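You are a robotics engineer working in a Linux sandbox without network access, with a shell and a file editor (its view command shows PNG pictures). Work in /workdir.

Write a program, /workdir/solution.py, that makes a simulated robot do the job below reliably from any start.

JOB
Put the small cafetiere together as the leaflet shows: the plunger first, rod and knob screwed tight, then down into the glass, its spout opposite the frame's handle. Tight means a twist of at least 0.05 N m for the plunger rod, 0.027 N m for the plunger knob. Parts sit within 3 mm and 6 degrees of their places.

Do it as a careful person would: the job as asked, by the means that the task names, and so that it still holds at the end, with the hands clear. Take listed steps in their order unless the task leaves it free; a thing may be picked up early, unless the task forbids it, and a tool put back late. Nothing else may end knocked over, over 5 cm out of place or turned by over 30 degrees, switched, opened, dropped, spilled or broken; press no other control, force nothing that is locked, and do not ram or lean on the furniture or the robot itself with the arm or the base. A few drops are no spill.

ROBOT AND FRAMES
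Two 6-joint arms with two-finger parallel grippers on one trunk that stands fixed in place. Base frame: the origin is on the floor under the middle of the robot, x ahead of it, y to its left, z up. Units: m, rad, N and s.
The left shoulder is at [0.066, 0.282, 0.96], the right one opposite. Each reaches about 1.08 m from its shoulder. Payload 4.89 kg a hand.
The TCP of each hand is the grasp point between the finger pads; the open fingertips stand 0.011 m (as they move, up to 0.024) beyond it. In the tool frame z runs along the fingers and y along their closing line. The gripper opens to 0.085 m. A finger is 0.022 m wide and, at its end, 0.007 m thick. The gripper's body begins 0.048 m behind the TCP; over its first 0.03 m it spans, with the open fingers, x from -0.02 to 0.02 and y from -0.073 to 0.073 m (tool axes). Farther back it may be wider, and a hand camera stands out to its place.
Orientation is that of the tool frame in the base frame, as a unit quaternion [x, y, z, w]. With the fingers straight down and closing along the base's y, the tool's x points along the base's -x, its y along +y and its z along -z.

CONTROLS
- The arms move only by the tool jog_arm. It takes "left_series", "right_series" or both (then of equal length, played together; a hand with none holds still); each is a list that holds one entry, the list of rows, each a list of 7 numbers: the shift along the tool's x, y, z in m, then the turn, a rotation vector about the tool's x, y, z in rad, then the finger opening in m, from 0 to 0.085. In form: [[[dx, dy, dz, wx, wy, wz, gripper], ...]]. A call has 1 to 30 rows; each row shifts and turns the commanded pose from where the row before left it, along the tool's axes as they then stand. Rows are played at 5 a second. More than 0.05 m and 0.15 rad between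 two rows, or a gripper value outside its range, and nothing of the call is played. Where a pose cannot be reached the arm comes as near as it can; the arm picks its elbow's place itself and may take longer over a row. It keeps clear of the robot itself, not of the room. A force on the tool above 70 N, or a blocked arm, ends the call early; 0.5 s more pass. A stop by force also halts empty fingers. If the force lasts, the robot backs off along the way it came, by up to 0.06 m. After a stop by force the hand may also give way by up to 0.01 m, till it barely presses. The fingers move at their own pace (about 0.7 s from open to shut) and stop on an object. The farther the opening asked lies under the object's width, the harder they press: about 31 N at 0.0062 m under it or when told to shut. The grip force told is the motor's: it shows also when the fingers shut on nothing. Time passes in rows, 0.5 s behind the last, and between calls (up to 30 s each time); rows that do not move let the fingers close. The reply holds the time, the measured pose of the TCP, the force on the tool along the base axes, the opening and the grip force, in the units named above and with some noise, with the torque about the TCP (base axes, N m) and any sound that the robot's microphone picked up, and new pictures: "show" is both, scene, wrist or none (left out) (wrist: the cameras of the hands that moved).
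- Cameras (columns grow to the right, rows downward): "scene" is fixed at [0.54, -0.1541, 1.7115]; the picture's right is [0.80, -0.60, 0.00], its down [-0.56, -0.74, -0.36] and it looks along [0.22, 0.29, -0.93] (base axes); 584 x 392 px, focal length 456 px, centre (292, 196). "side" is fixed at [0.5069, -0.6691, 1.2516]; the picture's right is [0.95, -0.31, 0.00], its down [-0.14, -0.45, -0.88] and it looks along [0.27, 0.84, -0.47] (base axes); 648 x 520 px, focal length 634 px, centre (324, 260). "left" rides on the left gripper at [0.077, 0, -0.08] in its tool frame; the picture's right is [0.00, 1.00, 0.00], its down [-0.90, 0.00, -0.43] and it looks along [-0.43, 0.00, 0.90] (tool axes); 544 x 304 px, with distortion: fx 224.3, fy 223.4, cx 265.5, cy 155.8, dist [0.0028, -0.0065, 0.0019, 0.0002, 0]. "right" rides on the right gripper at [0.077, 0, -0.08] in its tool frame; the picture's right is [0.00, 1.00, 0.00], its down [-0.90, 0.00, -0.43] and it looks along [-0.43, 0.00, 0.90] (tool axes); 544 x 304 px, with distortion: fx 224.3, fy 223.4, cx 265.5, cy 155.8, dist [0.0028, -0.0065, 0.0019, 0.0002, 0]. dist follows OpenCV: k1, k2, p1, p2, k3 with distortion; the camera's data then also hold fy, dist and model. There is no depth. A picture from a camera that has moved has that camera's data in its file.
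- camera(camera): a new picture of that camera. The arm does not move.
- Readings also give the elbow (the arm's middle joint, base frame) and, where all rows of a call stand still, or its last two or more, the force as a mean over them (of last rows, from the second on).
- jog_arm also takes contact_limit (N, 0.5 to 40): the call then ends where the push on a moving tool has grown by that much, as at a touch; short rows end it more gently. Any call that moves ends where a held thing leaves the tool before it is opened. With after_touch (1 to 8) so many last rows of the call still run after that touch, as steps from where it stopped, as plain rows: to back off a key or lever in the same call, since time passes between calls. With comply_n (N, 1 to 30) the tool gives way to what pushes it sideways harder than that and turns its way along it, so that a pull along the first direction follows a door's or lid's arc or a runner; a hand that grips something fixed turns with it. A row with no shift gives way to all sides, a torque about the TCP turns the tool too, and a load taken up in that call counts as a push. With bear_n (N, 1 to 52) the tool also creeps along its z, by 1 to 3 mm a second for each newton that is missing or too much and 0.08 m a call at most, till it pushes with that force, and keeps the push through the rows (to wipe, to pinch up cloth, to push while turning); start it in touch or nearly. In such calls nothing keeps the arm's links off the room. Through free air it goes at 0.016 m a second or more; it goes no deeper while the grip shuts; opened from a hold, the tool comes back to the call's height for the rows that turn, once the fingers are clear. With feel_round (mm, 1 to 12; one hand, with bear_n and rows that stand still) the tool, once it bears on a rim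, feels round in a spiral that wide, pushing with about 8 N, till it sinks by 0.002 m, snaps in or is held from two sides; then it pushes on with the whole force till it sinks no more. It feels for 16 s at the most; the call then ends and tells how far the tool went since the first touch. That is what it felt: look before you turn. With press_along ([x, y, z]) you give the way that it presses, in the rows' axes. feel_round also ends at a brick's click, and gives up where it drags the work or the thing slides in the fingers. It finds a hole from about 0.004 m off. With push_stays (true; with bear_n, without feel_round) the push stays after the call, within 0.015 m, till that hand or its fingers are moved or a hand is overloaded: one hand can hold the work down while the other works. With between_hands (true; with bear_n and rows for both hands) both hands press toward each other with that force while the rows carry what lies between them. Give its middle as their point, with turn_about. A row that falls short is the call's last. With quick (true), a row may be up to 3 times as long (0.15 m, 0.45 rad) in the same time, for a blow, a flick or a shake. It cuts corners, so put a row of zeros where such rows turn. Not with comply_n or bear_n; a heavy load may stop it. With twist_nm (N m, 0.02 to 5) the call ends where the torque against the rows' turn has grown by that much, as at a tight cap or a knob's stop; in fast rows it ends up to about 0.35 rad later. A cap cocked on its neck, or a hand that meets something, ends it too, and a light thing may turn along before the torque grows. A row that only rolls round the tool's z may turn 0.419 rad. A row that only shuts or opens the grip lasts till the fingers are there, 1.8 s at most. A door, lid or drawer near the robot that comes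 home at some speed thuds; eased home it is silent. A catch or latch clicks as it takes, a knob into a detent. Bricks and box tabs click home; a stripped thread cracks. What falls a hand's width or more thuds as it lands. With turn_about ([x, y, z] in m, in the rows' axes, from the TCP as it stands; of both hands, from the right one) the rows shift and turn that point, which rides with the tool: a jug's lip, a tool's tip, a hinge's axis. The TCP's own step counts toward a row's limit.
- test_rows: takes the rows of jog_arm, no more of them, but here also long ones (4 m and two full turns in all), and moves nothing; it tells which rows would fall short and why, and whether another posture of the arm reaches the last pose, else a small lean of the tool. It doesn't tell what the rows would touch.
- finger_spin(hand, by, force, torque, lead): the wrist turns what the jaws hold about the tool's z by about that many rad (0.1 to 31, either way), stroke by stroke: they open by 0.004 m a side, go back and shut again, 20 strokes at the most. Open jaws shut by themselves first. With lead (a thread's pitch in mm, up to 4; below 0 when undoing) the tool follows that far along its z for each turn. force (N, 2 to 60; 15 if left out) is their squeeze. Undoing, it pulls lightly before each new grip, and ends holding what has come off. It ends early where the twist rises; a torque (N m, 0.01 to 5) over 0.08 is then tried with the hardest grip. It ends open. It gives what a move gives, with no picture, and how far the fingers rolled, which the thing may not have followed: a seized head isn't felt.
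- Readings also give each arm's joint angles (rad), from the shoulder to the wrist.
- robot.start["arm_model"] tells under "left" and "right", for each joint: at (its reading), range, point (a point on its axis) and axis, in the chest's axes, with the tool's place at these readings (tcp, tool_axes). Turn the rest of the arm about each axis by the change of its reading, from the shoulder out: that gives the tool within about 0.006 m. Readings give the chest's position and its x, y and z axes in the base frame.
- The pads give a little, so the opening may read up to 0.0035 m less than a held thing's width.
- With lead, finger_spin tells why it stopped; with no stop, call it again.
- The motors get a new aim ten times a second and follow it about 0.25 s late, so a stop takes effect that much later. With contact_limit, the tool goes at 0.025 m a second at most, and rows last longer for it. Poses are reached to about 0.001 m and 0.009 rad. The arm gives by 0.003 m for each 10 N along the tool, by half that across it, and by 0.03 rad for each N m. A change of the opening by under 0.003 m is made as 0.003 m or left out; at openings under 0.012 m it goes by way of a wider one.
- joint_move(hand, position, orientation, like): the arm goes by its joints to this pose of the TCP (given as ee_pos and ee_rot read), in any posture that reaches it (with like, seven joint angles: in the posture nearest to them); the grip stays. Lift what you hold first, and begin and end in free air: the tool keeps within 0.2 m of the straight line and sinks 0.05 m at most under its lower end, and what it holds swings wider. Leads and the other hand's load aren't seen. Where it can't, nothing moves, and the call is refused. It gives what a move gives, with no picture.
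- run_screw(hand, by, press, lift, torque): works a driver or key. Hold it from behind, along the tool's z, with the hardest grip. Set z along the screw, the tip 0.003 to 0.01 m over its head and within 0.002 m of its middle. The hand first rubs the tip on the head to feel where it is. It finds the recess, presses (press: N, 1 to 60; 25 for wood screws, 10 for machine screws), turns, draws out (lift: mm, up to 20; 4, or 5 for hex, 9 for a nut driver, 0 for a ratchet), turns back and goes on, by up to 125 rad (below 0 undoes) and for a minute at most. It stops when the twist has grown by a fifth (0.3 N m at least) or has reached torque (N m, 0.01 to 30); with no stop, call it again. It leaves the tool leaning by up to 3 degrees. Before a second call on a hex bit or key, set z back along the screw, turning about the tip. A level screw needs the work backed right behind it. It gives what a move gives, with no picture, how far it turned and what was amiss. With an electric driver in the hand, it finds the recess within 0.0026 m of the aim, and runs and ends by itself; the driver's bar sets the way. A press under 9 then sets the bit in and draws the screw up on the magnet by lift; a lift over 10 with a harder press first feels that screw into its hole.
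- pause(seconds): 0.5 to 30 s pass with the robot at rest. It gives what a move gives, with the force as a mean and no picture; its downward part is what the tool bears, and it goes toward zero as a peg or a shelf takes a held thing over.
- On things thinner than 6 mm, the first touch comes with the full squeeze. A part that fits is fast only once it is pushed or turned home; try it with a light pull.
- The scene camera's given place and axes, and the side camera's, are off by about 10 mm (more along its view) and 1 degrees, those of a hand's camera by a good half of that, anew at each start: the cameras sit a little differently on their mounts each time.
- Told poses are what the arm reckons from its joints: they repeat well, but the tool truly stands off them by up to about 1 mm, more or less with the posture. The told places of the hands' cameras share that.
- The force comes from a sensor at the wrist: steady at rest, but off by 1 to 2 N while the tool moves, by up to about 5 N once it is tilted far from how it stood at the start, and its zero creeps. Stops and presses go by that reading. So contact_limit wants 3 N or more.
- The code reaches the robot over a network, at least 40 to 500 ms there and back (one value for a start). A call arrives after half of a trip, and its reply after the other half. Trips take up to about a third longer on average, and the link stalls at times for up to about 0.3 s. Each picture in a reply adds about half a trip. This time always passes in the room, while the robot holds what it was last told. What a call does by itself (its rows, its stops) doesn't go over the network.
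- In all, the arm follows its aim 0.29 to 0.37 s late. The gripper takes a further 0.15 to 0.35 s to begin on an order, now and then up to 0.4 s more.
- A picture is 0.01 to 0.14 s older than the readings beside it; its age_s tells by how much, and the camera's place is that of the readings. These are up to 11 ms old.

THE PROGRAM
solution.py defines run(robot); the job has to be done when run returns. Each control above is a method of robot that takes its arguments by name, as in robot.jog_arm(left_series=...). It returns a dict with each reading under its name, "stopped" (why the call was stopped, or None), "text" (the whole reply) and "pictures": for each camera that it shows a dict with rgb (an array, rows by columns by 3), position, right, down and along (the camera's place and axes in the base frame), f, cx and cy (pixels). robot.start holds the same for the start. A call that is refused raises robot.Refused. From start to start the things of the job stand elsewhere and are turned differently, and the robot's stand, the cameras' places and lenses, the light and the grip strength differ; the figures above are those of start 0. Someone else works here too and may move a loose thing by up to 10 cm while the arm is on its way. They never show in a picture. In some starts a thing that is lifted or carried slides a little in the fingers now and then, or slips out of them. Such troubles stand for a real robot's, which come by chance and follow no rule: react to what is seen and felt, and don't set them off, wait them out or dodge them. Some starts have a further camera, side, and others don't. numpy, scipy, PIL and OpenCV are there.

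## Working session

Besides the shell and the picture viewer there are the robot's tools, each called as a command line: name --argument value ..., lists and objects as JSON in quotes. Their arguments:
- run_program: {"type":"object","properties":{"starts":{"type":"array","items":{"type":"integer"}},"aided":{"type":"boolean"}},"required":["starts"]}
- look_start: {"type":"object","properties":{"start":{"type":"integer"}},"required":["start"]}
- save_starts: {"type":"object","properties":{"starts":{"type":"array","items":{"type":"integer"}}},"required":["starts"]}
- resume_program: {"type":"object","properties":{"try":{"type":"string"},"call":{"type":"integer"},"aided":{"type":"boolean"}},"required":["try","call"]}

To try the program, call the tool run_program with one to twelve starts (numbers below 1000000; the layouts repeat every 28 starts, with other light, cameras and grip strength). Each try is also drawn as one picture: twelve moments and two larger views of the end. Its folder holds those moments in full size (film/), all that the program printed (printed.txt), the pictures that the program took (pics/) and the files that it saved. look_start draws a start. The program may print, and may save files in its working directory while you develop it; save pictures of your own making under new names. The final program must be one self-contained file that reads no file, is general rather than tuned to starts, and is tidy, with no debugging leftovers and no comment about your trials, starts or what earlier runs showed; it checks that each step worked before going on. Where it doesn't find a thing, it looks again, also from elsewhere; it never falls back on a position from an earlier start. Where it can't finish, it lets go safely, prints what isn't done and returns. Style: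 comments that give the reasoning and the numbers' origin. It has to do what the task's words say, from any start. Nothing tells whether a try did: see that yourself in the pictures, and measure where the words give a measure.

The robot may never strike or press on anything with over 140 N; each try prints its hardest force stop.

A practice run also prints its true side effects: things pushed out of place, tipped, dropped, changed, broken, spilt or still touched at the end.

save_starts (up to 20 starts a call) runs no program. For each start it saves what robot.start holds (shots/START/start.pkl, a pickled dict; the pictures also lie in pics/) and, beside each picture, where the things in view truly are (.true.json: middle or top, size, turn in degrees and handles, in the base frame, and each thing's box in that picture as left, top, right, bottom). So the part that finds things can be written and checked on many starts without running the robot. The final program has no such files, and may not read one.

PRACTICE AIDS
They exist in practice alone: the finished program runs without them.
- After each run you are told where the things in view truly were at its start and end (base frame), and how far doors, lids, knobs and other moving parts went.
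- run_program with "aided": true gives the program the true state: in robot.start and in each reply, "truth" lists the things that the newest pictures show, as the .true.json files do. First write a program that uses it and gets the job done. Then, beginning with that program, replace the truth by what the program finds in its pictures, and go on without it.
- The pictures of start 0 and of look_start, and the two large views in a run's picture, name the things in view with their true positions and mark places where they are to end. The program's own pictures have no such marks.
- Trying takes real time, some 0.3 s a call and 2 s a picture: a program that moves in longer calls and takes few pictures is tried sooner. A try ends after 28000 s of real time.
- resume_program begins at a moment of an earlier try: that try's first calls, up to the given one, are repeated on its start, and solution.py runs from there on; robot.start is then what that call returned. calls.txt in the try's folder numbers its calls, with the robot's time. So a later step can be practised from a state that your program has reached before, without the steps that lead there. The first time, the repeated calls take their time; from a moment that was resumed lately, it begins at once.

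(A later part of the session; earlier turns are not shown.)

```bash
cd /workdir; cat src/d_arm.py src/e_plan.py
```

```text
# ---------------------------------------------------------------- the arms

DOWN = np.diag([-1.0, 1.0, -1.0])      # fingers straight down, the camera on the robot's side
ROLL = 2.9                             # the wrist rolls 3.05 either way; this much is used
STRETCH = 0.803                        # upper arm and forearm span 0.817; this keeps the elbow bent


class Pose:
    """Where a hand's TCP is and how its tool axes lie."""

    def __init__(self, tcp, tool):
        self.tcp, self.tool = np.array(tcp, float), tool

    def shifted(self, shift):
        return Pose(self.tcp + shift, self.tool)

    def swung(self, pivot, angle):
        """Turned about the vertical through the pivot; clockwise from above is negative."""
        swing = turn(UP * angle)
        return Pose(pivot + swing @ (self.tcp - pivot), swing @ self.tool)

    def world(self, points):
        return self.tcp + points @ self.tool.T


def tool_axes(heading, pitch=0.0, bank=0.0):
    """Fingers down, then pitched forward, away from the camera's side, then turned to the heading."""
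    return turn(UP * heading) @ turn([bank, -pitch, 0]) @ DOWN


@functools.lru_cache(maxsize=None)
def gripper_points(opening):
    """Points on the hand's surface, close enough together that the rod cannot slip between them."""
    points = []
    for block in gripper_blocks(opening):
        for axis in range(3):
            spacing = 0.008 if block[..., 2].min() > -0.02 else 0.013
            count = 2 + int(np.linalg.norm(np.diff(block[tuple(slice(None, None, n - 1) for n in block.shape[:3])],
                                                   axis=axis), axis=-1).max() / spacing)
            block = np.linspace(*np.moveaxis(block, axis, 0), count, axis=axis)
        outer = np.ones(block.shape[:3], bool)
        outer[1:-1, 1:-1, 1:-1] = False
        points.append(block[outer])
    return np.vstack(points)


class Hold:
    """How a part sits in a hand: its foot and its axis in the tool frame."""

    def __init__(self, thing, foot, axis):
        self.thing, self.foot, self.axis = thing, foot, unit(axis)

    def pose(self, foot, heading, axis=UP):
        """The hand's pose that has the part at this place."""
        tool = tipped(axis) @ turn(UP * heading) @ tipped(DOWN @ self.axis).T @ DOWN
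        return Pose(foot - tool @ self.foot, tool)

    def part(self, pose):
        return self.thing.moved(pose.world(self.foot), pose.tool @ self.axis)

    def skin(self):
        """The part's surface in the tool frame."""
        return self.foot + self.thing.shape.skin() @ (DOWN @ tipped(DOWN @ self.axis)).T


class Arm:
    """One arm: its reach, the pose it was last told, and its readings."""

    def __init__(self, robot, name):
        self.robot, self.name, self.side = robot, name, 1 if name == "left" else -1
        self.base = np.add(robot.start["chest position"], robot.start["arm_model"][name]["point"][0])
        self.read(robot.start)
        self.told, self.gap, self.hold = self.pose, min(self.opening, 0.085), None
        picture = robot.start["pictures"][name]
        self.eye = (picture["position"] - self.pose.tcp) @ self.pose.tool
        self.eye_axes = self.pose.tool.T @ np.array([picture[k] for k in ("right", "down", "along")]).T
        self.mount = np.zeros(6)

    def read(self, reply):
        key = self.name + "_"
        self.pose = Pose(reply[key + "ee_pos"], Rotation.from_quat(reply[key + "ee_rot"]).as_matrix())
        self.force, self.opening = np.array(reply[key + "contact_force"]), reply[key + "opening"]

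    def view(self, reply=None):
        """A picture of this hand's camera; a still row brings the readings that go with it."""
        reply = reply or self.robot.jog_arm(**{self.name + "_series": [self.rows([self.gap])]}, show="wrist")
        self.read(reply)
        self.picture = reply["pictures"][self.name]
        return self.preview()

    def preview(self):
        """The last picture as if taken now: it tells what a picture would hide."""
        view = View(self.picture, self)
        if self.hold:
            view.hide(self.pose.world(self.hold.skin()))
        return view

    def posture(self, pose):
        """Inverse kinematics with the link lengths of arm_model. Gives whether the pose is within
        reach, the arm's bearing, the wrist's roll and the middles of wrist and forearm."""
        wrist = pose.tcp - 0.242 * pose.tool[:, 2]
        span = max(apart(wrist, self.base), 0.2)
        bearing = np.arctan2(*(wrist - self.base)[1::-1]) + self.side * np.arcsin(0.1333 / span)
        across = np.array([-np.sin(bearing), np.cos(bearing), 0])
        hinge = np.cross(pose.tool[:, 2], across)
        bend, hinge = np.linalg.norm(hinge), unit(hinge)      # bend 0: the wrist is singular
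        roll = np.arctan2(np.cross(-hinge, pose.tool[:, 0]) @ pose.tool[:, 2], -hinge @ pose.tool[:, 0])
        inner = wrist - 0.1 * hinge
        end = inner + self.side * 0.1333 * across
        reached = 0.3 < np.linalg.norm(end - self.base) < STRETCH and abs(roll) < ROLL + 0.03 and bend > 0.55
        links = [wrist + 0.08 * pose.tool[:, 2], wrist, inner, (inner + end) / 2, end, end + 0.1 * unit(self.base - end)]
        return reached, bearing, roll, np.array(links)

    def reaches(self, *poses):
        return all(self.posture(pose)[0] for pose in poses)

    def upright(self, tcp, roll):
        """The pose with the fingers straight down and the wrist at this roll."""
        return Pose(tcp, tool_axes(self.posture(Pose(tcp, DOWN))[1] - roll))

    def line(self, start, end, speed=0.045):
        """The poses of the rows from start to end. Heading and lean change evenly, so a held part
        stays upright, and the heading goes the way round that the wrist's roll allows."""
        ends = []
        for pose in (start, end):
            lean = tipped(-pose.tool[:, 2])
            heading = rotvec(lean.T @ pose.tool @ DOWN)[2]
            bank, pitch, _ = turn(-UP * heading) @ rotvec(lean) * (1, -1, 1)
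            _, bearing, roll, _ = self.posture(pose)
            ends.append(np.array([*pose.tcp, bearing - roll + wrap(heading - bearing + roll), pitch, bank]))
        change = ends[1] - ends[0]
        angle = np.hypot(change[3] * (1 + 0.1 * np.abs(ends[0][4:]).sum()), np.abs(change[4:]).sum())
        count = 1 + int(max(np.linalg.norm(change[:3]) / speed, angle / 0.135))   # rows end at 0.05 m, 0.15 rad
        return [Pose(p[:3], tool_axes(*p[3:])) for p in np.linspace(*ends, count + 1)[1:]]

    def rows(self, steps):
        """Rows for a list of poses and finger openings. Each row starts where the rounded
        rows before it really lead, so the rounding never adds up."""
        rows = []
        for step in steps:
            shift = spin = np.zeros(3)
            if isinstance(step, Pose):
                shift = np.round((step.tcp - self.told.tcp) @ self.told.tool, 4)
                spin = np.round(rotvec(self.told.tool.T @ step.tool), 3)
                if abs(spin[2]) > 0.15:                    # a long row may only roll
                    shift, spin = np.zeros(3), spin * UP
                self.told = Pose(self.told.world(shift), self.told.tool @ turn(spin))
            else:
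                self.gap = step
            rows.append([float(v) for v in (*shift, *spin, self.gap)])
        return rows

    def play(self, steps, **options):
        """Go through the steps. Returns why the robot stopped early, or None."""
        for first in range(0, len(steps), 30):
            reply = self.robot.jog_arm(**{self.name + "_series": [self.rows(steps[first:first + 30])]}, **options)
            self.read(reply)
            if reply["stopped"]:
                self.told = self.pose          # after a stop the robot holds the pose it got to
                return reply["stopped"]
        return None

    def go(self, *goals, speed=0.045):
        """Move through free air and come to rest; a goal is a pose or a finger opening.
        A still row at each goal keeps the lagging arm from cutting the corner."""
        steps, last = [], self.told
        for goal in goals:
            steps += self.line(last, goal, speed) + [goal] if isinstance(goal, Pose) else [goal]
            last = goal if isinstance(goal, Pose) else last
        stopped = self.play(steps)
        if stopped or np.linalg.norm(self.pose.tcp - last.tcp) > 0.012:
            self.told = self.pose
            raise Trouble(f"the {self.name} hand did not get where it was sent ({stopped})")

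    def settle(self, goal, speed=0.02):
        """Go there, and take out the tracking error that the readings then show."""
        self.go(goal, speed=speed)
        if np.linalg.norm(goal.tcp - self.pose.tcp) > 0.0003:
            self.go(self.told.shifted(goal.tcp - self.pose.tcp))

    def lower(self, depth, speed=0.0015, limit=3.5):
        """Go down by this much, or until something is touched; tells whether. The stop takes 0.3 s,
        and the arm gives 1 mm for about 2 N, so each mm of a row adds about 3 N to the limit."""
        goal = self.told.shifted(-UP * depth)
        touched = self.play(self.line(self.told, goal, speed), contact_limit=limit) is not None
        if touched:
            self.told = Pose(level(goal.tcp, self.pose.tcp[2]), goal.tool)
        return touched

    def press(self, force, zero):
        """Bear down with this force; zero is the sensor's reading in free air. Arm and pads
        give 1 mm for 2 to 4 N, so steps of 1 mm for each 3.5 N missing do not overshoot."""
        for _ in range(5):
            missing = force - (self.force[2] - zero)
            if missing < 0.8:
                break
            self.play([self.told.shifted(-UP * min(missing / 3500, 0.003)), self.gap, self.gap])

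    def ease(self):
        """The pose that takes the push off again."""
        return Pose(level(self.told.tcp, self.pose.tcp[2]), self.told.tool)

    def swing(self, pivot, angle, step, **options):
        """Turn clockwise about the vertical through the pivot; tells whether the twist stopped it."""
        count = int(np.ceil(angle / step))
        spin = np.round(-angle / count * UP @ self.told.tool, 3)
        reply = self.robot.jog_arm(**{self.name + "_series": [[[0.0, 0.0, 0.0, *map(float, spin), self.gap]] * count]},
                                   turn_about=[float(v) for v in (pivot - self.told.tcp) @ self.told.tool], **options)
        self.read(reply)
        swing = turn(self.told.tool @ spin * count)
        self.told = self.pose if reply["stopped"] else Pose(pivot + swing @ (self.told.tcp - pivot), swing @ self.told.tool)
        return bool(reply["stopped"])


# ---------------------------------------------------------------- grips and ways

class Grip:
    """How a part is taken (mm). low: the fingers' lowest corner over its foot. width: what the
    opening then reads. wide: the opening on the way there. pitches: the leans of the hand that
    may be used, best first. deep: how far up the pads it lies, where not at their very end."""

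    def __init__(self, low, width, wide, pitches, deep=0):
        self.low, self.width, self.wide, self.deep = np.array([low, width, wide, deep]) / 1000
        self.pitches = pitches
        self.shut = max(self.width - 0.007, 0.0) if self.width > 0.03 else 0.0   # 6.2 mm under: full force

    def hold(self, thing, pitch):
        axis = UP @ tool_axes(0, pitch)
        # A pitched pad is lowest at one corner, so the part goes near that corner.
        corner = 0.0 if self.deep else 0.011 * np.sign(pitch)
        touch = np.array([np.clip(0.03 * pitch, -0.007, 0.007) * (not self.deep), 0, fingertip(self.width) - self.deep])
        low = max(self.low, TABLE + 0.0006 - thing.foot[2]) + (touch[0] - corner) * axis[0]
        return Hold(thing, touch - low * axis, axis)


DISC = Grip(-4, 58.8, 69, (0, -0.2, 0.2, -0.4, 0.4, 0.6))
GRIPS = {
    CROSS: Grip(9, 5, 22, (0, -0.3, 0.3, -0.55, 0.55, 0.7)),
    FINE: DISC, COARSE: DISC, SPIRAL: DISC,
    ROD: Grip(102, 6, 30, (0, 0.18, -0.18, 0.35)),
    # With a pitch of 0.55 the rod passes the palm, and the lid can be led all the way down.
    STRAINER: Grip(17.5, 18.7, 40, (0.55, 0.7, 0, -0.3, 0.3, -0.55)),
    DOME: Grip(15.5, 22.3, 42, (0.55, 0.7, 0, -0.3, 0.3, -0.55)),
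    KNOB: Grip(3, 24, 42, (0, -0.3, 0.3, -0.55, 0.55, 0.7)),
    # From above the pads would meet the lid; from the side they take the glass under it and over the frame.
    GLASS: Grip(103, 67, 85, (0.95, 1.15), deep=13),
}
# Grips on the standing plunger. The rod's thin shaft slips in the pads at 0.05 N m, its socket holds 0.08.
SOCKET = Grip(23, 12.7, 28, (0.68, 0.6))
BY_KNOB = Grip(161, 24, 42, (0, -0.3, 0.3, 0.55, -0.55, 0.78))
HEADINGS = np.radians(np.arange(0, 360, 15))


class Planner:
    """Chooses hands, grips and ways that are within reach and clear of everything."""

    def __init__(self, arms, bench):
        self.arms, self.bench = arms, bench

    def room(self, arm, pose, opening, ignore=(), load=None):
        """The least clearance of hand, arm and load at this pose; below zero where out of reach."""
        reached, _, _, links = arm.posture(pose)
        if not reached:
            return -1.0
        hand = gripper_points(round(opening, 3))
        # The hand's body and its camera are known only to about 6 mm; the arm's links are 0.1 thick.
        points = pose.world(hand) - UP * 0.006 * (hand[:, 2:] < -0.04)
        if load:
            points = np.vstack([points, pose.world(load.skin())])
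        return min(self.bench.clearance(points, ignore).min(), self.bench.clearance(links - 0.03 * UP).min() - 0.05)

    def above(self, pose, height, load=None):
        """The pose, raised until hand and load are over this height."""
        points = np.vstack([gripper_points(0.03), *([load.skin()] if load else [])])
        return pose.shifted(UP * max(height - pose.world(points)[:, 2].min(), 0))

    def aloft(self, pose, load=None):
        """The pose, raised over every part, so that it is safe even if one has been moved."""
        tops = [t.top for name, t in self.bench.things.items() if not load or name != load.thing.name]
        return self.above(pose, max(tops) + 0.015, load)

    def costs(self, arm, hold, grip, place, ignore, swing=0.0, load=None):
        """For each heading, how awkward it is to have the part at this place (inf: impossible).
        swing is how far the hand must be able to turn clockwise from there."""
        costs = np.full(len(HEADINGS), np.inf)
        for i, heading in enumerate(HEADINGS):
            pose = hold.pose(place.foot, heading, place.axis)
            if arm.reaches(self.aloft(pose, load).shifted(0.005 * UP)):
                room = self.room(arm, pose, grip.wide, ignore)
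                if room > 0.004:
                    costs[i] = 0.03 / min(room, 0.03) + 0.1 * abs(arm.posture(pose)[2])
        turns = int(np.ceil(swing / HEADINGS[1]))
        return np.max([np.roll(costs, k) for k in range(turns + 1)], axis=0)

    def transfer(self, thing, grip, target, onto=None, swing=0.0):
        """The best arm, hold and two headings to take the thing and bring it to the target.
        If the target has a bearing, the thing is turned as near to it as the arm allows."""
        best, least = None, np.inf
        for arm, (rank, pitch) in itertools.product(self.arms, enumerate(grip.pitches)):
            if 0.5 * rank + 2 > least:
                continue
            hold = grip.hold(thing, pitch)
            take = self.costs(arm, hold, grip, thing, [thing.name], swing if target is thing else 0, hold)
            put = take if target is thing else self.costs(arm, hold, grip, target, [thing.name, onto], swing, hold)
            change = HEADINGS - HEADINGS[:, None]
            if target is not thing and target.bearing is not None:
                miss = np.maximum(np.abs(wrap(thing.bearing + change - target.bearing)) - HEADINGS[1] / 2, 0)
                extra = 6 * (miss > 0) + 2 * miss
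                put = np.max([put, np.roll(put, 1), np.roll(put, -1)], axis=0)     # room to trim the heading
            else:
                extra = 0.1 * np.abs(wrap(change))
            total = take[:, None] + put + extra + 0.5 * rank
            i, j = np.unravel_index(total.argmin(), total.shape)
            if total[i, j] < least:
                best, least = (arm, hold, HEADINGS[i], HEADINGS[j]), total[i, j]
        if best is None:
            raise Trouble(f"no hand can get at the {thing.name}")
        return best

    def route(self, arm, goal):
        """Poses that lead the hand straight up, across over all the parts, and down to the goal."""
        start, end = (self.aloft(pose, arm.hold) for pose in (arm.told, goal))
        while not arm.reaches(start) and start.tcp[2] > arm.told.tcp[2]:
            start = start.shifted(-0.005 * UP)
        ways = [[start, end]]
        for back in (0.1, 0.2):            # nearer to the robot there is room to turn the hand
            ways.append([start, *(p.shifted(back * unit(level(arm.base - p.tcp, 0) * (1, 1, 0)) + 0.01 * UP)
                                  for p in (start, end)), end])
        ignore = [arm.hold.thing.name] if arm.hold else []
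        for way in ways:
            poses = [p for a, b in zip(way, way[1:]) for p in arm.line(a, b)]
            if all(self.room(arm, pose, max(arm.gap, 0.04), ignore, arm.hold) > 0.004 for pose in poses):
                return [p for p, before in zip([*way, goal], [arm.told, *way])
                        if np.linalg.norm(p.tcp - before.tcp) + np.abs(p.tool - before.tool).sum() > 1e-3]
        raise Trouble(f"the {arm.name} hand has no clear way")

    def viewpoint(self, arm, pose, thing):
        """The pose near this one, and as high, from which the camera sees most of the thing."""
        view = arm.preview()
        seen = thing.moved(view.tcp + view.tool @ ((thing.foot - pose.tcp) @ pose.tool), view.tool @ (thing.axis @ pose.tool))
        ahead = unit(np.cross(pose.tool[:, 1], UP))
        shifts = [a * ahead + b * np.cross(UP, ahead) for a in np.arange(-0.12, 0.061, 0.03) for b in (0, -0.05, 0.05, -0.1, 0.1)]
        merits = [view.share(seen, view.tool @ (shift @ pose.tool)) - 3 * np.linalg.norm(shift) for shift in shifts]
        ignore = [arm.hold.thing.name] if arm.hold else []
        for i in np.argsort(merits)[::-1]:
            ends = [pose.shifted(shifts[i]), self.aloft(pose.shifted(shifts[i]), arm.hold)]
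            if all(self.room(arm, p, arm.gap, ignore, arm.hold) > 0.012 for p in [*ends, pose.shifted(shifts[i] / 2)]):
                return ends[0]
        return pose

    def free_spot(self, thing):
        """A place for the thing with room all round, where both hands can work on it."""
        spots = GRID[::4, ::4].reshape(-1, 3) + UP * TABLE
        spots = np.vstack([level(thing.foot, TABLE), spots[(spots[:, 0] < 0.95) & (np.abs(spots[:, 1]) < 0.4)]])
        near, far = np.sort([np.hypot(*(spots - arm.base).T[:2]) for arm in self.arms], axis=0)
        low, high = (self.bench.clearance(spots + UP * z, [thing.name]) for z in (0.001, 0.07))
        # An upright hand reaches 0.87 from its shoulder's axis at the knob's height, a pitched one 0.97.
        inside = spots[:, 0] - self.bench.front
        merit = (np.minimum(low, 0.07) + 0.5 * np.minimum(high, 0.13) + 0.5 * np.minimum(inside, 0.1)
                 - 0.5 * np.maximum(far - 0.86, 0) - (low < 0.05) - (near > 0.86) - (far > 0.96) - (inside < 0.055))
        merit[0] += 0.025 * (thing.foot[2] < TABLE + 0.001)         # leaving it where it is saves a move
        return spots[merit.argmax()]
```

```bash
cd /workdir; cat dev/log.py tools/off.py tools/build.py; wc runs/017_start*/log.txt
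```

```text
# ---- development only: log every call, keep every reply with pictures
import pickle, time, sys, traceback
class Spy:
    def __init__(s, robot):
        s.r = robot; s.start = robot.start; s.Refused = robot.Refused; s.n = 0; s.f = open('log.txt', 'w'); s.t = 0; s.T0 = time.time(); s.truth = {}
        s.keep(robot.start)
    def keep(s, r):
        s.t = r.get('time', s.t)
        for t in r.get('truth') or []: s.truth[t['name']] = t
        if r.get('pictures'):
            d = dict(r); d['pictures'] = {k: v for k, v in r['pictures'].items() if k in ('left', 'right')}
            pickle.dump(d, open(f'v{s.n:03d}.pkl', 'wb'))
    def note(s, *a):
        print(f'[{s.n} t{s.t:.0f} w{time.time()-s.T0:.0f}]', *a, file=s.f, flush=True)
    def __getattr__(s, name):
        def call(**k):
            s.n += 1
            r = getattr(s.r, name)(**k); s.keep(r)
            hs = [h for h in ('left', 'right') if h + '_series' in k]
            opts = {a: b for a, b in k.items() if 'series' not in a}
            s.note('   ', name, opts, *[f"{h[0]} n{len(k.get(h+'_series',[[]])[0])} p{r[h+'_ee_pos']} F{r[h+'_contact_force']} Tz{r[h+'_wrist_torque'][2]} op{r[h+'_opening']} q7 {r[h+'_joint angles'][6]}" for h in hs], (r.get('stopped') or '')[:90], {a: b for a, b in r.items() if 'sound' in a} or '')
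            return r
        return call
def _err(self, t):
    T = self.robot.truth.get(t.name)
    if not T: return None
    c = np.array(T['centre'][:2], float)
    if t.name == FRAME: c -= 0.023 * np.array([np.cos(np.radians(T['yaw'])), np.sin(np.radians(T['yaw']))])
    return (np.r_[t.foot[:2] - c, t.foot[2] - T['foot_top_z'][0]] * 1e3).round(1)
Job.err = _err
def _note(self, *a):
    self.robot.note(*a)
    if a[0] == 'TROUBLE':
        self.troubles = getattr(self, 'troubles', 0) + 1
        if self.troubles > 4: raise KeyError('too many troubles')
Job.note = _note
_run = run
def run(robot):
    spy = Spy(robot)
    try: _run(spy)
    except Exception:
        spy.note(traceback.format_exc()); print('CRASH', traceback.format_exc().splitlines()[-1])
"""offline helpers: load the sources and saved replies"""
import glob,pickle,sys,time
import numpy as np
from PIL import Image
for f in sorted(glob.glob('/workdir/src/[a-y]_*.py')): exec(compile(open(f).read(),f,'exec'))
np.set_printoptions(precision=2,suppress=True,linewidth=200)
class FakeRobot:
    def __init__(s,d): s.start=d
def load(run):
    """-> arms, [(call number, reply)]"""
    D=[(int(f[-7:-4]),pickle.load(open(f,'rb'))) for f in sorted(glob.glob(run+'/v*.pkl'))]
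    return {h:Arm(FakeRobot(D[0][1]),h) for h in('left','right')},D
def truths(D):
    T={}
    for _,d in D: T.update({t['name']:t for t in d.get('truth',[])})
    return T
def truth_thing(t):
    c=np.array(t['centre'],float)
    if t['name']==FRAME: c[:2]-=0.023*np.array([np.cos(np.radians(t['yaw'])),np.sin(np.radians(t['yaw']))])*FRAMEOFF
    return Thing(t['name'],[c[0],c[1],t['foot_top_z'][0]])
FRAMEOFF=1
def crop(v,t,half=0.05,size=260,draw=True):
    c=v.project(t.world([0,0,t.shape.profile[:,1].mean()])); d=(t.foot-v.eye)@v.axes[:,2]; r=max(half,t.shape.height*.5)/d*224*1.15
    s=size/(2*r); M=np.array([[s,0,size/2-s*c[0]],[0,s,size/2-s*c[1]]])
    g=(255*(v.rgb/255)**.75)*(0.6+0.4*v.free[...,None])
    im=cv2.warpAffine(g,M,(size,size),flags=cv2.INTER_CUBIC).clip(0,255).astype(np.uint8)
    if draw:
        for p in v.outline(t)[1]:
            q=(M[:,:2]@p+M[:,2]); cv2.circle(im,(int(q[0]*8),int(q[1]*8)),6,(255,0,255),-1,cv2.LINE_AA,3)
    return im
def sheet(ims,cols,out='/workdir/view/a.png'):
    ims=list(ims); ims+= [ims[0]*0]*(-len(ims)%cols)
    Image.fromarray(np.vstack([np.hstack(ims[i:i+cols]) for i in range(0,len(ims),cols)])).save(out)
import glob,sys
mode=sys.argv[1] if len(sys.argv)>1 else 'dev'
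s=''.join(open(f).read() for f in sorted(glob.glob('/workdir/src/[a-y]_*.py')))
if mode=='final': s=''.join(l for l in s.splitlines(True) if not l.rstrip().endswith('#DEV'))
else: s+=open('/workdir/dev/log.py').read()+''.join(open(f).read() for f in sys.argv[2:])
open('/workdir/solution.py','w').write(s); compile(s,'solution.py','exec'); print(mode,s.count('\n'),'lines')
   405   6539  40859 runs/017_start0/log.txt
   413   6732  42496 runs/017_start20/log.txt
   355   6016  37774 runs/017_start24/log.txt
   453   7492  46260 runs/017_start6/log.txt
  1626  26779 167389 total
```

```bash
cd /workdir; grep -v "jog_arm" runs/017_start6/log.txt | cut -c1-170
```

```text
[4 t10 w36] survey [] fine filter[ 0.743 -0.025  0.768] 0.58 coarse filter[ 0.743 -0.107  0.768] 0.67 cafetiere frame[0.803 0.463 0.74 ] 0.33 plunger knob[0.65  0.334 0.7
[4 t10 w36] STEP lay the cross plate out
[4 t10 w36] spot [0.67278411 0.16220105 0.74      ]
[4 t10 w36] STEP put the fine filter on
[4 t10 w36] take fine filter right pitch -0.0 [60. 60.]
[7 t25 w64] look fine filter moved [-0.1  0.6  0. ] sup 0.65 share 1.0 err [0.6 0.3 0. ]
[7 t25 w64]       neighbour plunger rod 1.0 0.48
[9 t28 w70] look fine filter moved [ 0.1 -0.4  0. ] sup 0.55 share 1.0 err [ 0.7 -0.1  0. ]
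[9 t28 w70]       neighbour plunger rod 0.44 0.49
[14 t35 w92] held err [1.2 0.4 0.5]
[17 t41 w111] look cross plate moved [ 0.9 -0.2  0. ] sup 0.56 share 1.0 err [ 0.7 -0.   0. ]
[19 t44 w122] look cross plate moved [-0.3 -0.6  0. ] sup 0.78 share 1.0 err [ 0.3 -0.6  0. ]
[23 t52 w147] peck [0 0] sunk 15.4 False err [0.8 0.3 0.6]
[26 t56 w158] look cross plate moved [-0.1 -0.9  0. ] sup 0.52 share 1.0 err [ 0.3 -0.4  0. ]
[26 t56 w158] STEP put the coarse filter on
[26 t56 w158] take coarse filter left pitch -0.0 [315. 315.]
[29 t66 w177] look coarse filter moved [-1.3  0.9 -0. ] sup 0.85 share 1.0 err [-0.5  1.  -0. ]
[29 t66 w177]       neighbour plunger rod 0.52 0.47
[31 t69 w184] look coarse filter moved [-0.1 -0.4 -0. ] sup 0.69 share 1.0 err [-0.6  0.6 -0. ]
[35 t75 w202] held err [-0.6  0.6  0.4]
[38 t81 w225] look cross plate moved [-1.3  1.   0. ] sup 0.66 share 1.0 err [-1.   0.6  0. ]
[38 t81 w225]       neighbour plunger rod 0.37 0.35
[40 t84 w236] look cross plate moved [-0.1 -0.2  0. ] sup 0.66 share 1.0 err [-1.1  0.4  0. ]
[44 t92 w259] peck [0 0] sunk 12.5 False err [-0.1  0.2  0.5]
[47 t96 w270] look cross plate moved [0.1 0.1 0. ] sup 0.55 share 1.0 err [-1.   0.5  0. ]
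[47 t96 w270] STEP put the spiral plate on
[47 t96 w270] take spiral plate left pitch -0.0 [345. 345.]
[49 t100 w278] look spiral plate moved [-0.9  0.2  0. ] sup 0.84 share 1.0 err [-0.6  0.2  0. ]
[51 t104 w284] look spiral plate moved [ 0.1 -0.2 -0. ] sup 0.67 share 1.0 err [-0.4 -0.  -0. ]
[56 t111 w300] held err [-0.6 -0.2  0.1]
[59 t116 w313] look cross plate moved [-0.8 -0.6 -0. ] sup 0.59 share 1.0 err [-1.9 -0.1  0. ]
[61 t120 w322] look cross plate moved [ 1.  -0.4 -0. ] sup 0.6 share 1.0 err [-0.9 -0.5  0. ]
[64 t125 w335] peck [0 0] sunk 9.9 False err [-0.8  0.3  0.1]
[67 t130 w344] look cross plate moved [-0.1 -0.  -0. ] sup 0.62 share 1.0 err [-0.9 -0.5  0. ]
[67 t130 w344] STEP set the rod on
[67 t130 w345] take plunger rod right pitch -0.0 [15. 45.]
[70 t138 w360] look plunger rod moved [ 0.8 -0.1 -0. ] sup 0.55 share 1.0 err [ 1.2 -0.2 -0. ]
[72 t141 w364] look plunger rod moved [ 0.1  0.1 -0. ] sup 0.55 share 1.0 err [ 1.3 -0.1 -0. ]
[76 t146 w376] held err [ 1.9 -0.   0.1]
[79 t152 w392] look cross plate moved [1.7 0.2 0. ] sup 0.65 share 0.98 err [ 0.8 -0.4  0. ]
[79 t152 w392]       neighbour plunger rod 0.42 0.26
[79 t152 w392]       neighbour cafetiere glass 0.7 0.5
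[81 t156 w401] look cross plate moved [-0.  -0.2  0. ] sup 0.74 share 1.0 err [ 0.8 -0.5  0. ]
[85 t162 w421] peck [0 0] sunk 4.3 True err [ 0.8  0.5 -0.3]
[91 t173 w470] look cross plate moved [-0.5 -0.7  0. ] sup 0.57 share 1.0 err [ 1.3 -1.3  0. ]
[91 t173 w470]       neighbour cafetiere frame 0.31 0.42
[91 t173 w470] STEP screw the rod down
[94 t181 w488] look cross plate moved [-2.2 -0.1  0. ] sup 0.51 share 1.0 err [-0.9 -1.4  0. ]
[96 t184 w495] look cross plate moved [0.2 0.4 0. ] sup 0.41 share 1.0 err [-0.7 -1.   0. ]
[101 t194 w552] stroke 3.9 False z 0.8889 [0.671, 0.16, 0.837]
[103 t205 w612] stroke 9.7 False z 0.8881 [0.671, 0.16, 0.836]
[105 t217 w669] stroke 15.5 False z 0.8873 [0.672, 0.16, 0.835]
[107 t226 w714] stroke 21.3 False z 0.8863 [0.672, 0.16, 0.834]
[109 t237 w777] stroke 27.1 False z 0.8855 [0.672, 0.16, 0.834]
[111 t249 w835] stroke 32.9 False z 0.8846 [0.672, 0.159, 0.833]
[113 t259 w886] stroke 36.7 True z 0.8842 [0.672, 0.16, 0.832]
[117 t266 w904] look cross plate moved [0.4 1.6 0. ] sup 0.5 share 1.0 err [-1.3  0.5  0. ]
[117 t266 w904]       neighbour cafetiere frame 0.66 0.33
[117 t266 w904]       neighbour cafetiere glass 0.35 0.51
[117 t266 w904] STEP tighten the rod
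[120 t274 w918] look cross plate moved [ 1.6 -0.6  0. ] sup 0.63 share 0.94 err [ 0.3 -0.   0. ]
[120 t274 w918]       neighbour cafetiere frame 0.57 0.32
[120 t274 w918]       neighbour cafetiere glass 0.54 0.52
[122 t277 w923] look cross plate moved [ 0.  -0.1 -0. ] sup 0.61 share 0.93 err [ 0.3 -0.1  0. ]
[122 t277 w923]       neighbour cafetiere frame 0.61 0.43
[122 t277 w923]       neighbour cafetiere glass 0.56 0.49
[135 t297 w998] tight plunger rod 9.5
[138 t303 w1016] look cross plate moved [1.2 0.5 0. ] sup 0.61 share 1.0 err [1.5 0.4 0. ]
[138 t303 w1016]       neighbour cafetiere frame 0.47 0.39
[138 t303 w1016]       neighbour cafetiere glass 1.0 0.42
[138 t303 w1016] STEP put the lid strainer on
[138 t303 w1016] take lid strainer left pitch 0.55 [315. 345.]
[141 t312 w1032] look lid strainer moved [ 0.2 -0.  -0. ] sup 0.4 share 1.0 err [-1.4  0.3 -0. ]
[143 t315 w1039] look lid strainer moved [ 0.8  0.5 -0. ] sup 0.28 share 1.0 err [-0.6  0.8 -0. ]
[148 t322 w1053] held err [-0.9  0.3  0.3]
[151 t328 w1068] look cross plate moved [-2.5 -0.7  0. ] sup 0.53 share 1.0 err [-1.  -0.3  0. ]
[153 t331 w1076] look cross plate moved [0.4 0.2 0. ] sup 0.54 share 1.0 err [-0.6 -0.1  0. ]
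[157 t337 w1109] peck [0 0] sunk 7.4 True err [-0.7  0.5  0.6]
[161 t345 w1158] peck [1.1 0. ] sunk 20.2 False err [-1.5  0.   0.8]
[165 t355 w1208] look cross plate moved [ 2.1 -1.  -0. ] sup 0.31 share 1.0 err [ 0.5 -1.   0. ]
[165 t355 w1208]       neighbour cafetiere frame 0.54 0.28
[165 t355 w1208] STEP put the domed lid on
[165 t355 w1208] take domed lid left pitch 0.55 [330. 345.]
[167 t359 w1221] look domed lid moved [-1.9  1.3  0. ] sup 0.57 share 1.0 err [-1.3  0.9  0. ]
[169 t363 w1231] look domed lid moved [ 1.8 -2.   0. ] sup 0.42 share 1.0 err [ 0.5 -1.1  0. ]
[174 t369 w1252] held err [ 0.7 -0.3 -1.2]
[177 t376 w1281] look cross plate moved [-1.2  0.8 -0. ] sup 0.38 share 1.0 err [-0.7 -0.2  0. ]
[179 t378 w1293] look cross plate moved [-0.4  0.2 -0. ] sup 0.39 share 1.0 err [-1.2 -0.   0. ]
[183 t386 w1332] peck [0 0] sunk 20.1 False err [ 0.4 -0.1 -1.1]
[187 t396 w1393] look cross plate moved [-1.1 -1.1 -0. ] sup 0.49 share 1.0 err [-1.2 -0.1  0. ]
[187 t396 w1393]       neighbour cafetiere frame 0.56 0.33
[187 t396 w1393] STEP set the knob on
[187 t396 w1393] take plunger knob left pitch -0.0 [15. 15.]
[189 t400 w1404] look plunger knob moved [ 1.3 -0.6 -0. ] sup 0.69 share 1.0 err [-0.1  0.2 -0. ]
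[189 t400 w1404]       neighbour cross plate 0.92 0.42
[189 t400 w1404]       neighbour cafetiere glass 0.85 0.44
[191 t403 w1414] look plunger knob moved [ 0.2  0.3 -0. ] sup 0.65 share 1.0 err [ 0.1  0.5 -0. ]
[191 t403 w1414]       neighbour cafetiere glass 0.31 0.31
[196 t410 w1437] held err [0.6 0.1 0.6]
[199 t416 w1462] look cross plate moved [-0.1  0.2  0. ] sup 0.46 share 0.94 err [-1.3  0.1  0. ]
[199 t416 w1462]       neighbour cafetiere frame 0.42 0.31
[199 t416 w1462]       neighbour cafetiere glass 0.63 0.49
[201 t418 w1475] look cross plate moved [ 0.1  0.1 -0. ] sup 0.52 share 0.98 err [-1.2  0.2  0. ]
[201 t418 w1475]       neighbour cafetiere frame 0.45 0.38
[201 t418 w1475]       neighbour cafetiere glass 0.67 0.49
[205 t424 w1504] peck [0 0] sunk 3.7 True err [0.2 0.3 0.3]
[213 t437 w1602] look cross plate moved [-0.7 -0.1  0. ] sup 0.43 share 1.0 err [0.  0.1 0. ]
[213 t437 w1602] STEP screw the knob tight
[215 t442 w1614] look cross plate moved [-0.4 -0.3  0. ] sup 0.45 share 1.0 err [-0.4 -0.2  0. ]
[217 t444 w1622] look cross plate moved [-0.  -0.1  0. ] sup 0.44 share 1.0 err [-0.4 -0.3  0. ]
[222 t453 w1664] stroke 3.9 False z 0.9291 [0.671, 0.16, 0.914]
[224 t464 w1734] stroke 9.7 False z 0.9279 [0.672, 0.159, 0.913]
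[226 t474 w1802] stroke 15.5 False z 0.9268 [0.672, 0.159, 0.912]
[228 t485 w1896] stroke 21.3 False z 0.9257 [0.672, 0.159, 0.911]
[230 t496 w1966] stroke 27.1 False z 0.9249 [0.672, 0.159, 0.911]
[232 t506 w2044] stroke 32.9 False z 0.9237 [0.672, 0.159, 0.91]
[234 t516 w2109] stroke 36.9 True z 0.9232 [0.672, 0.16, 0.909]
[246 t534 w2283] tight plunger knob 9.5
[249 t538 w2308] look cross plate moved [1.4 0.2 0. ] sup 0.51 share 1.0 err [-1.  -0.1  0. ]
[249 t538 w2308] STEP lower the plunger into the glass
[249 t538 w2308] take cross plate left pitch -0.0 [15. 15.]
[251 t542 w2319] look cross plate moved [-0.  -0.4  0. ] sup 0.48 share 1.0 err [-1.  -0.5  0. ]
[251 t542 w2319]       neighbour cafetiere frame 0.38 0.33
[251 t542 w2319]       neighbour cafetiere glass 0.69 0.49
[253 t545 w2329] look cross plate moved [0.2 0.2 0. ] sup 0.5 share 1.0 err [-0.8 -0.3  0. ]
[253 t545 w2329]       neighbour cafetiere frame 0.41 0.36
[253 t545 w2329]       neighbour cafetiere glass 0.72 0.5
[258 t552 w2369] held err [-1.3 -1.7 -0.4]
[261 t558 w2454] look cafetiere glass moved [ 0.9  0.1 -0. ] sup 0.59 share 1.0 err [-1.  -0.5  0. ]
[261 t558 w2454]    bearing 358 was 360 0.35 178.0
[261 t558 w2454]       neighbour cafetiere frame 1.0 0.52
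[263 t561 w2479] look cafetiere glass moved [-0.2  0.1 -0. ] sup 0.58 share 1.0 err [-1.2 -0.3 -0. ]
[263 t561 w2479]    bearing 358 was 360 0.36 178.0
[263 t561 w2479]       neighbour cafetiere frame 1.0 0.49
[267 t568 w2552] peck [0 0] sunk 11.8 False err [-1.5 -0.9  0.2]
[272 t580 w2640] look cafetiere glass moved [ 1.  -0.1  0. ] sup 0.56 share 1.0 err [-0.1 -0.4  0. ]
[272 t580 w2640]    bearing 20 was 360 0.13 178.0
[272 t580 w2640]       neighbour cafetiere frame 0.38 0.58
[272 t580 w2640] STEP set the glass into the frame, spout opposite the handle
[272 t580 w2640] glass miss -88.40024039394389 False
[272 t580 w2640] take cafetiere glass left pitch 0.95 [135.  45.]
[274 t586 w2658] look cafetiere glass moved [ 0.8  0.1 -0. ] sup 0.29 share 0.7 err [ 0.6 -0.4  0. ]
[274 t586 w2658]    bearing 0 was 360 0.0 178.0
[276 t588 w2666] look cafetiere glass moved [-1.1  1.5  0. ] sup 0.3 share 0.68 err [-0.5  1.1  0. ]
[276 t588 w2666]    bearing 0 was 360 0.0 178.0
[281 t597 w2714] held err [-0.5 -0.  -0.2]
[284 t604 w2823] look cafetiere frame moved [ 1.2 -5.8 -0. ] sup 0.28 share 1.0 err [-1.5 -5.  -0. ]
[284 t604 w2823]    bearing 265 was 91 0.46 92.0
[286 t606 w2853] look cafetiere frame moved [ 0.2  3.  -0. ] sup 0.35 share 1.0 err [-1.3 -2.  -0. ]
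[286 t606 w2853]    bearing 92 was 91 0.55 92.0
[290 t614 w2930] peck [0 0] sunk 11.2 False err [-0.6  0.3 -0.2]
[292 t620 w2989] seated at [0.80432961 0.45924207 0.74794615]
[295 t625 w3008] look cafetiere glass moved [-1.1 -0.7  0. ] sup 0.31 share 0.65 err [-1.7 -0.4  2. ]
[295 t625 w3008]    bearing 292 was 271 0.24 89.0
[295 t625 w3008]       neighbour cafetiere frame 0.39 0.13
[295 t625 w3008] glass miss 0.0 True
```

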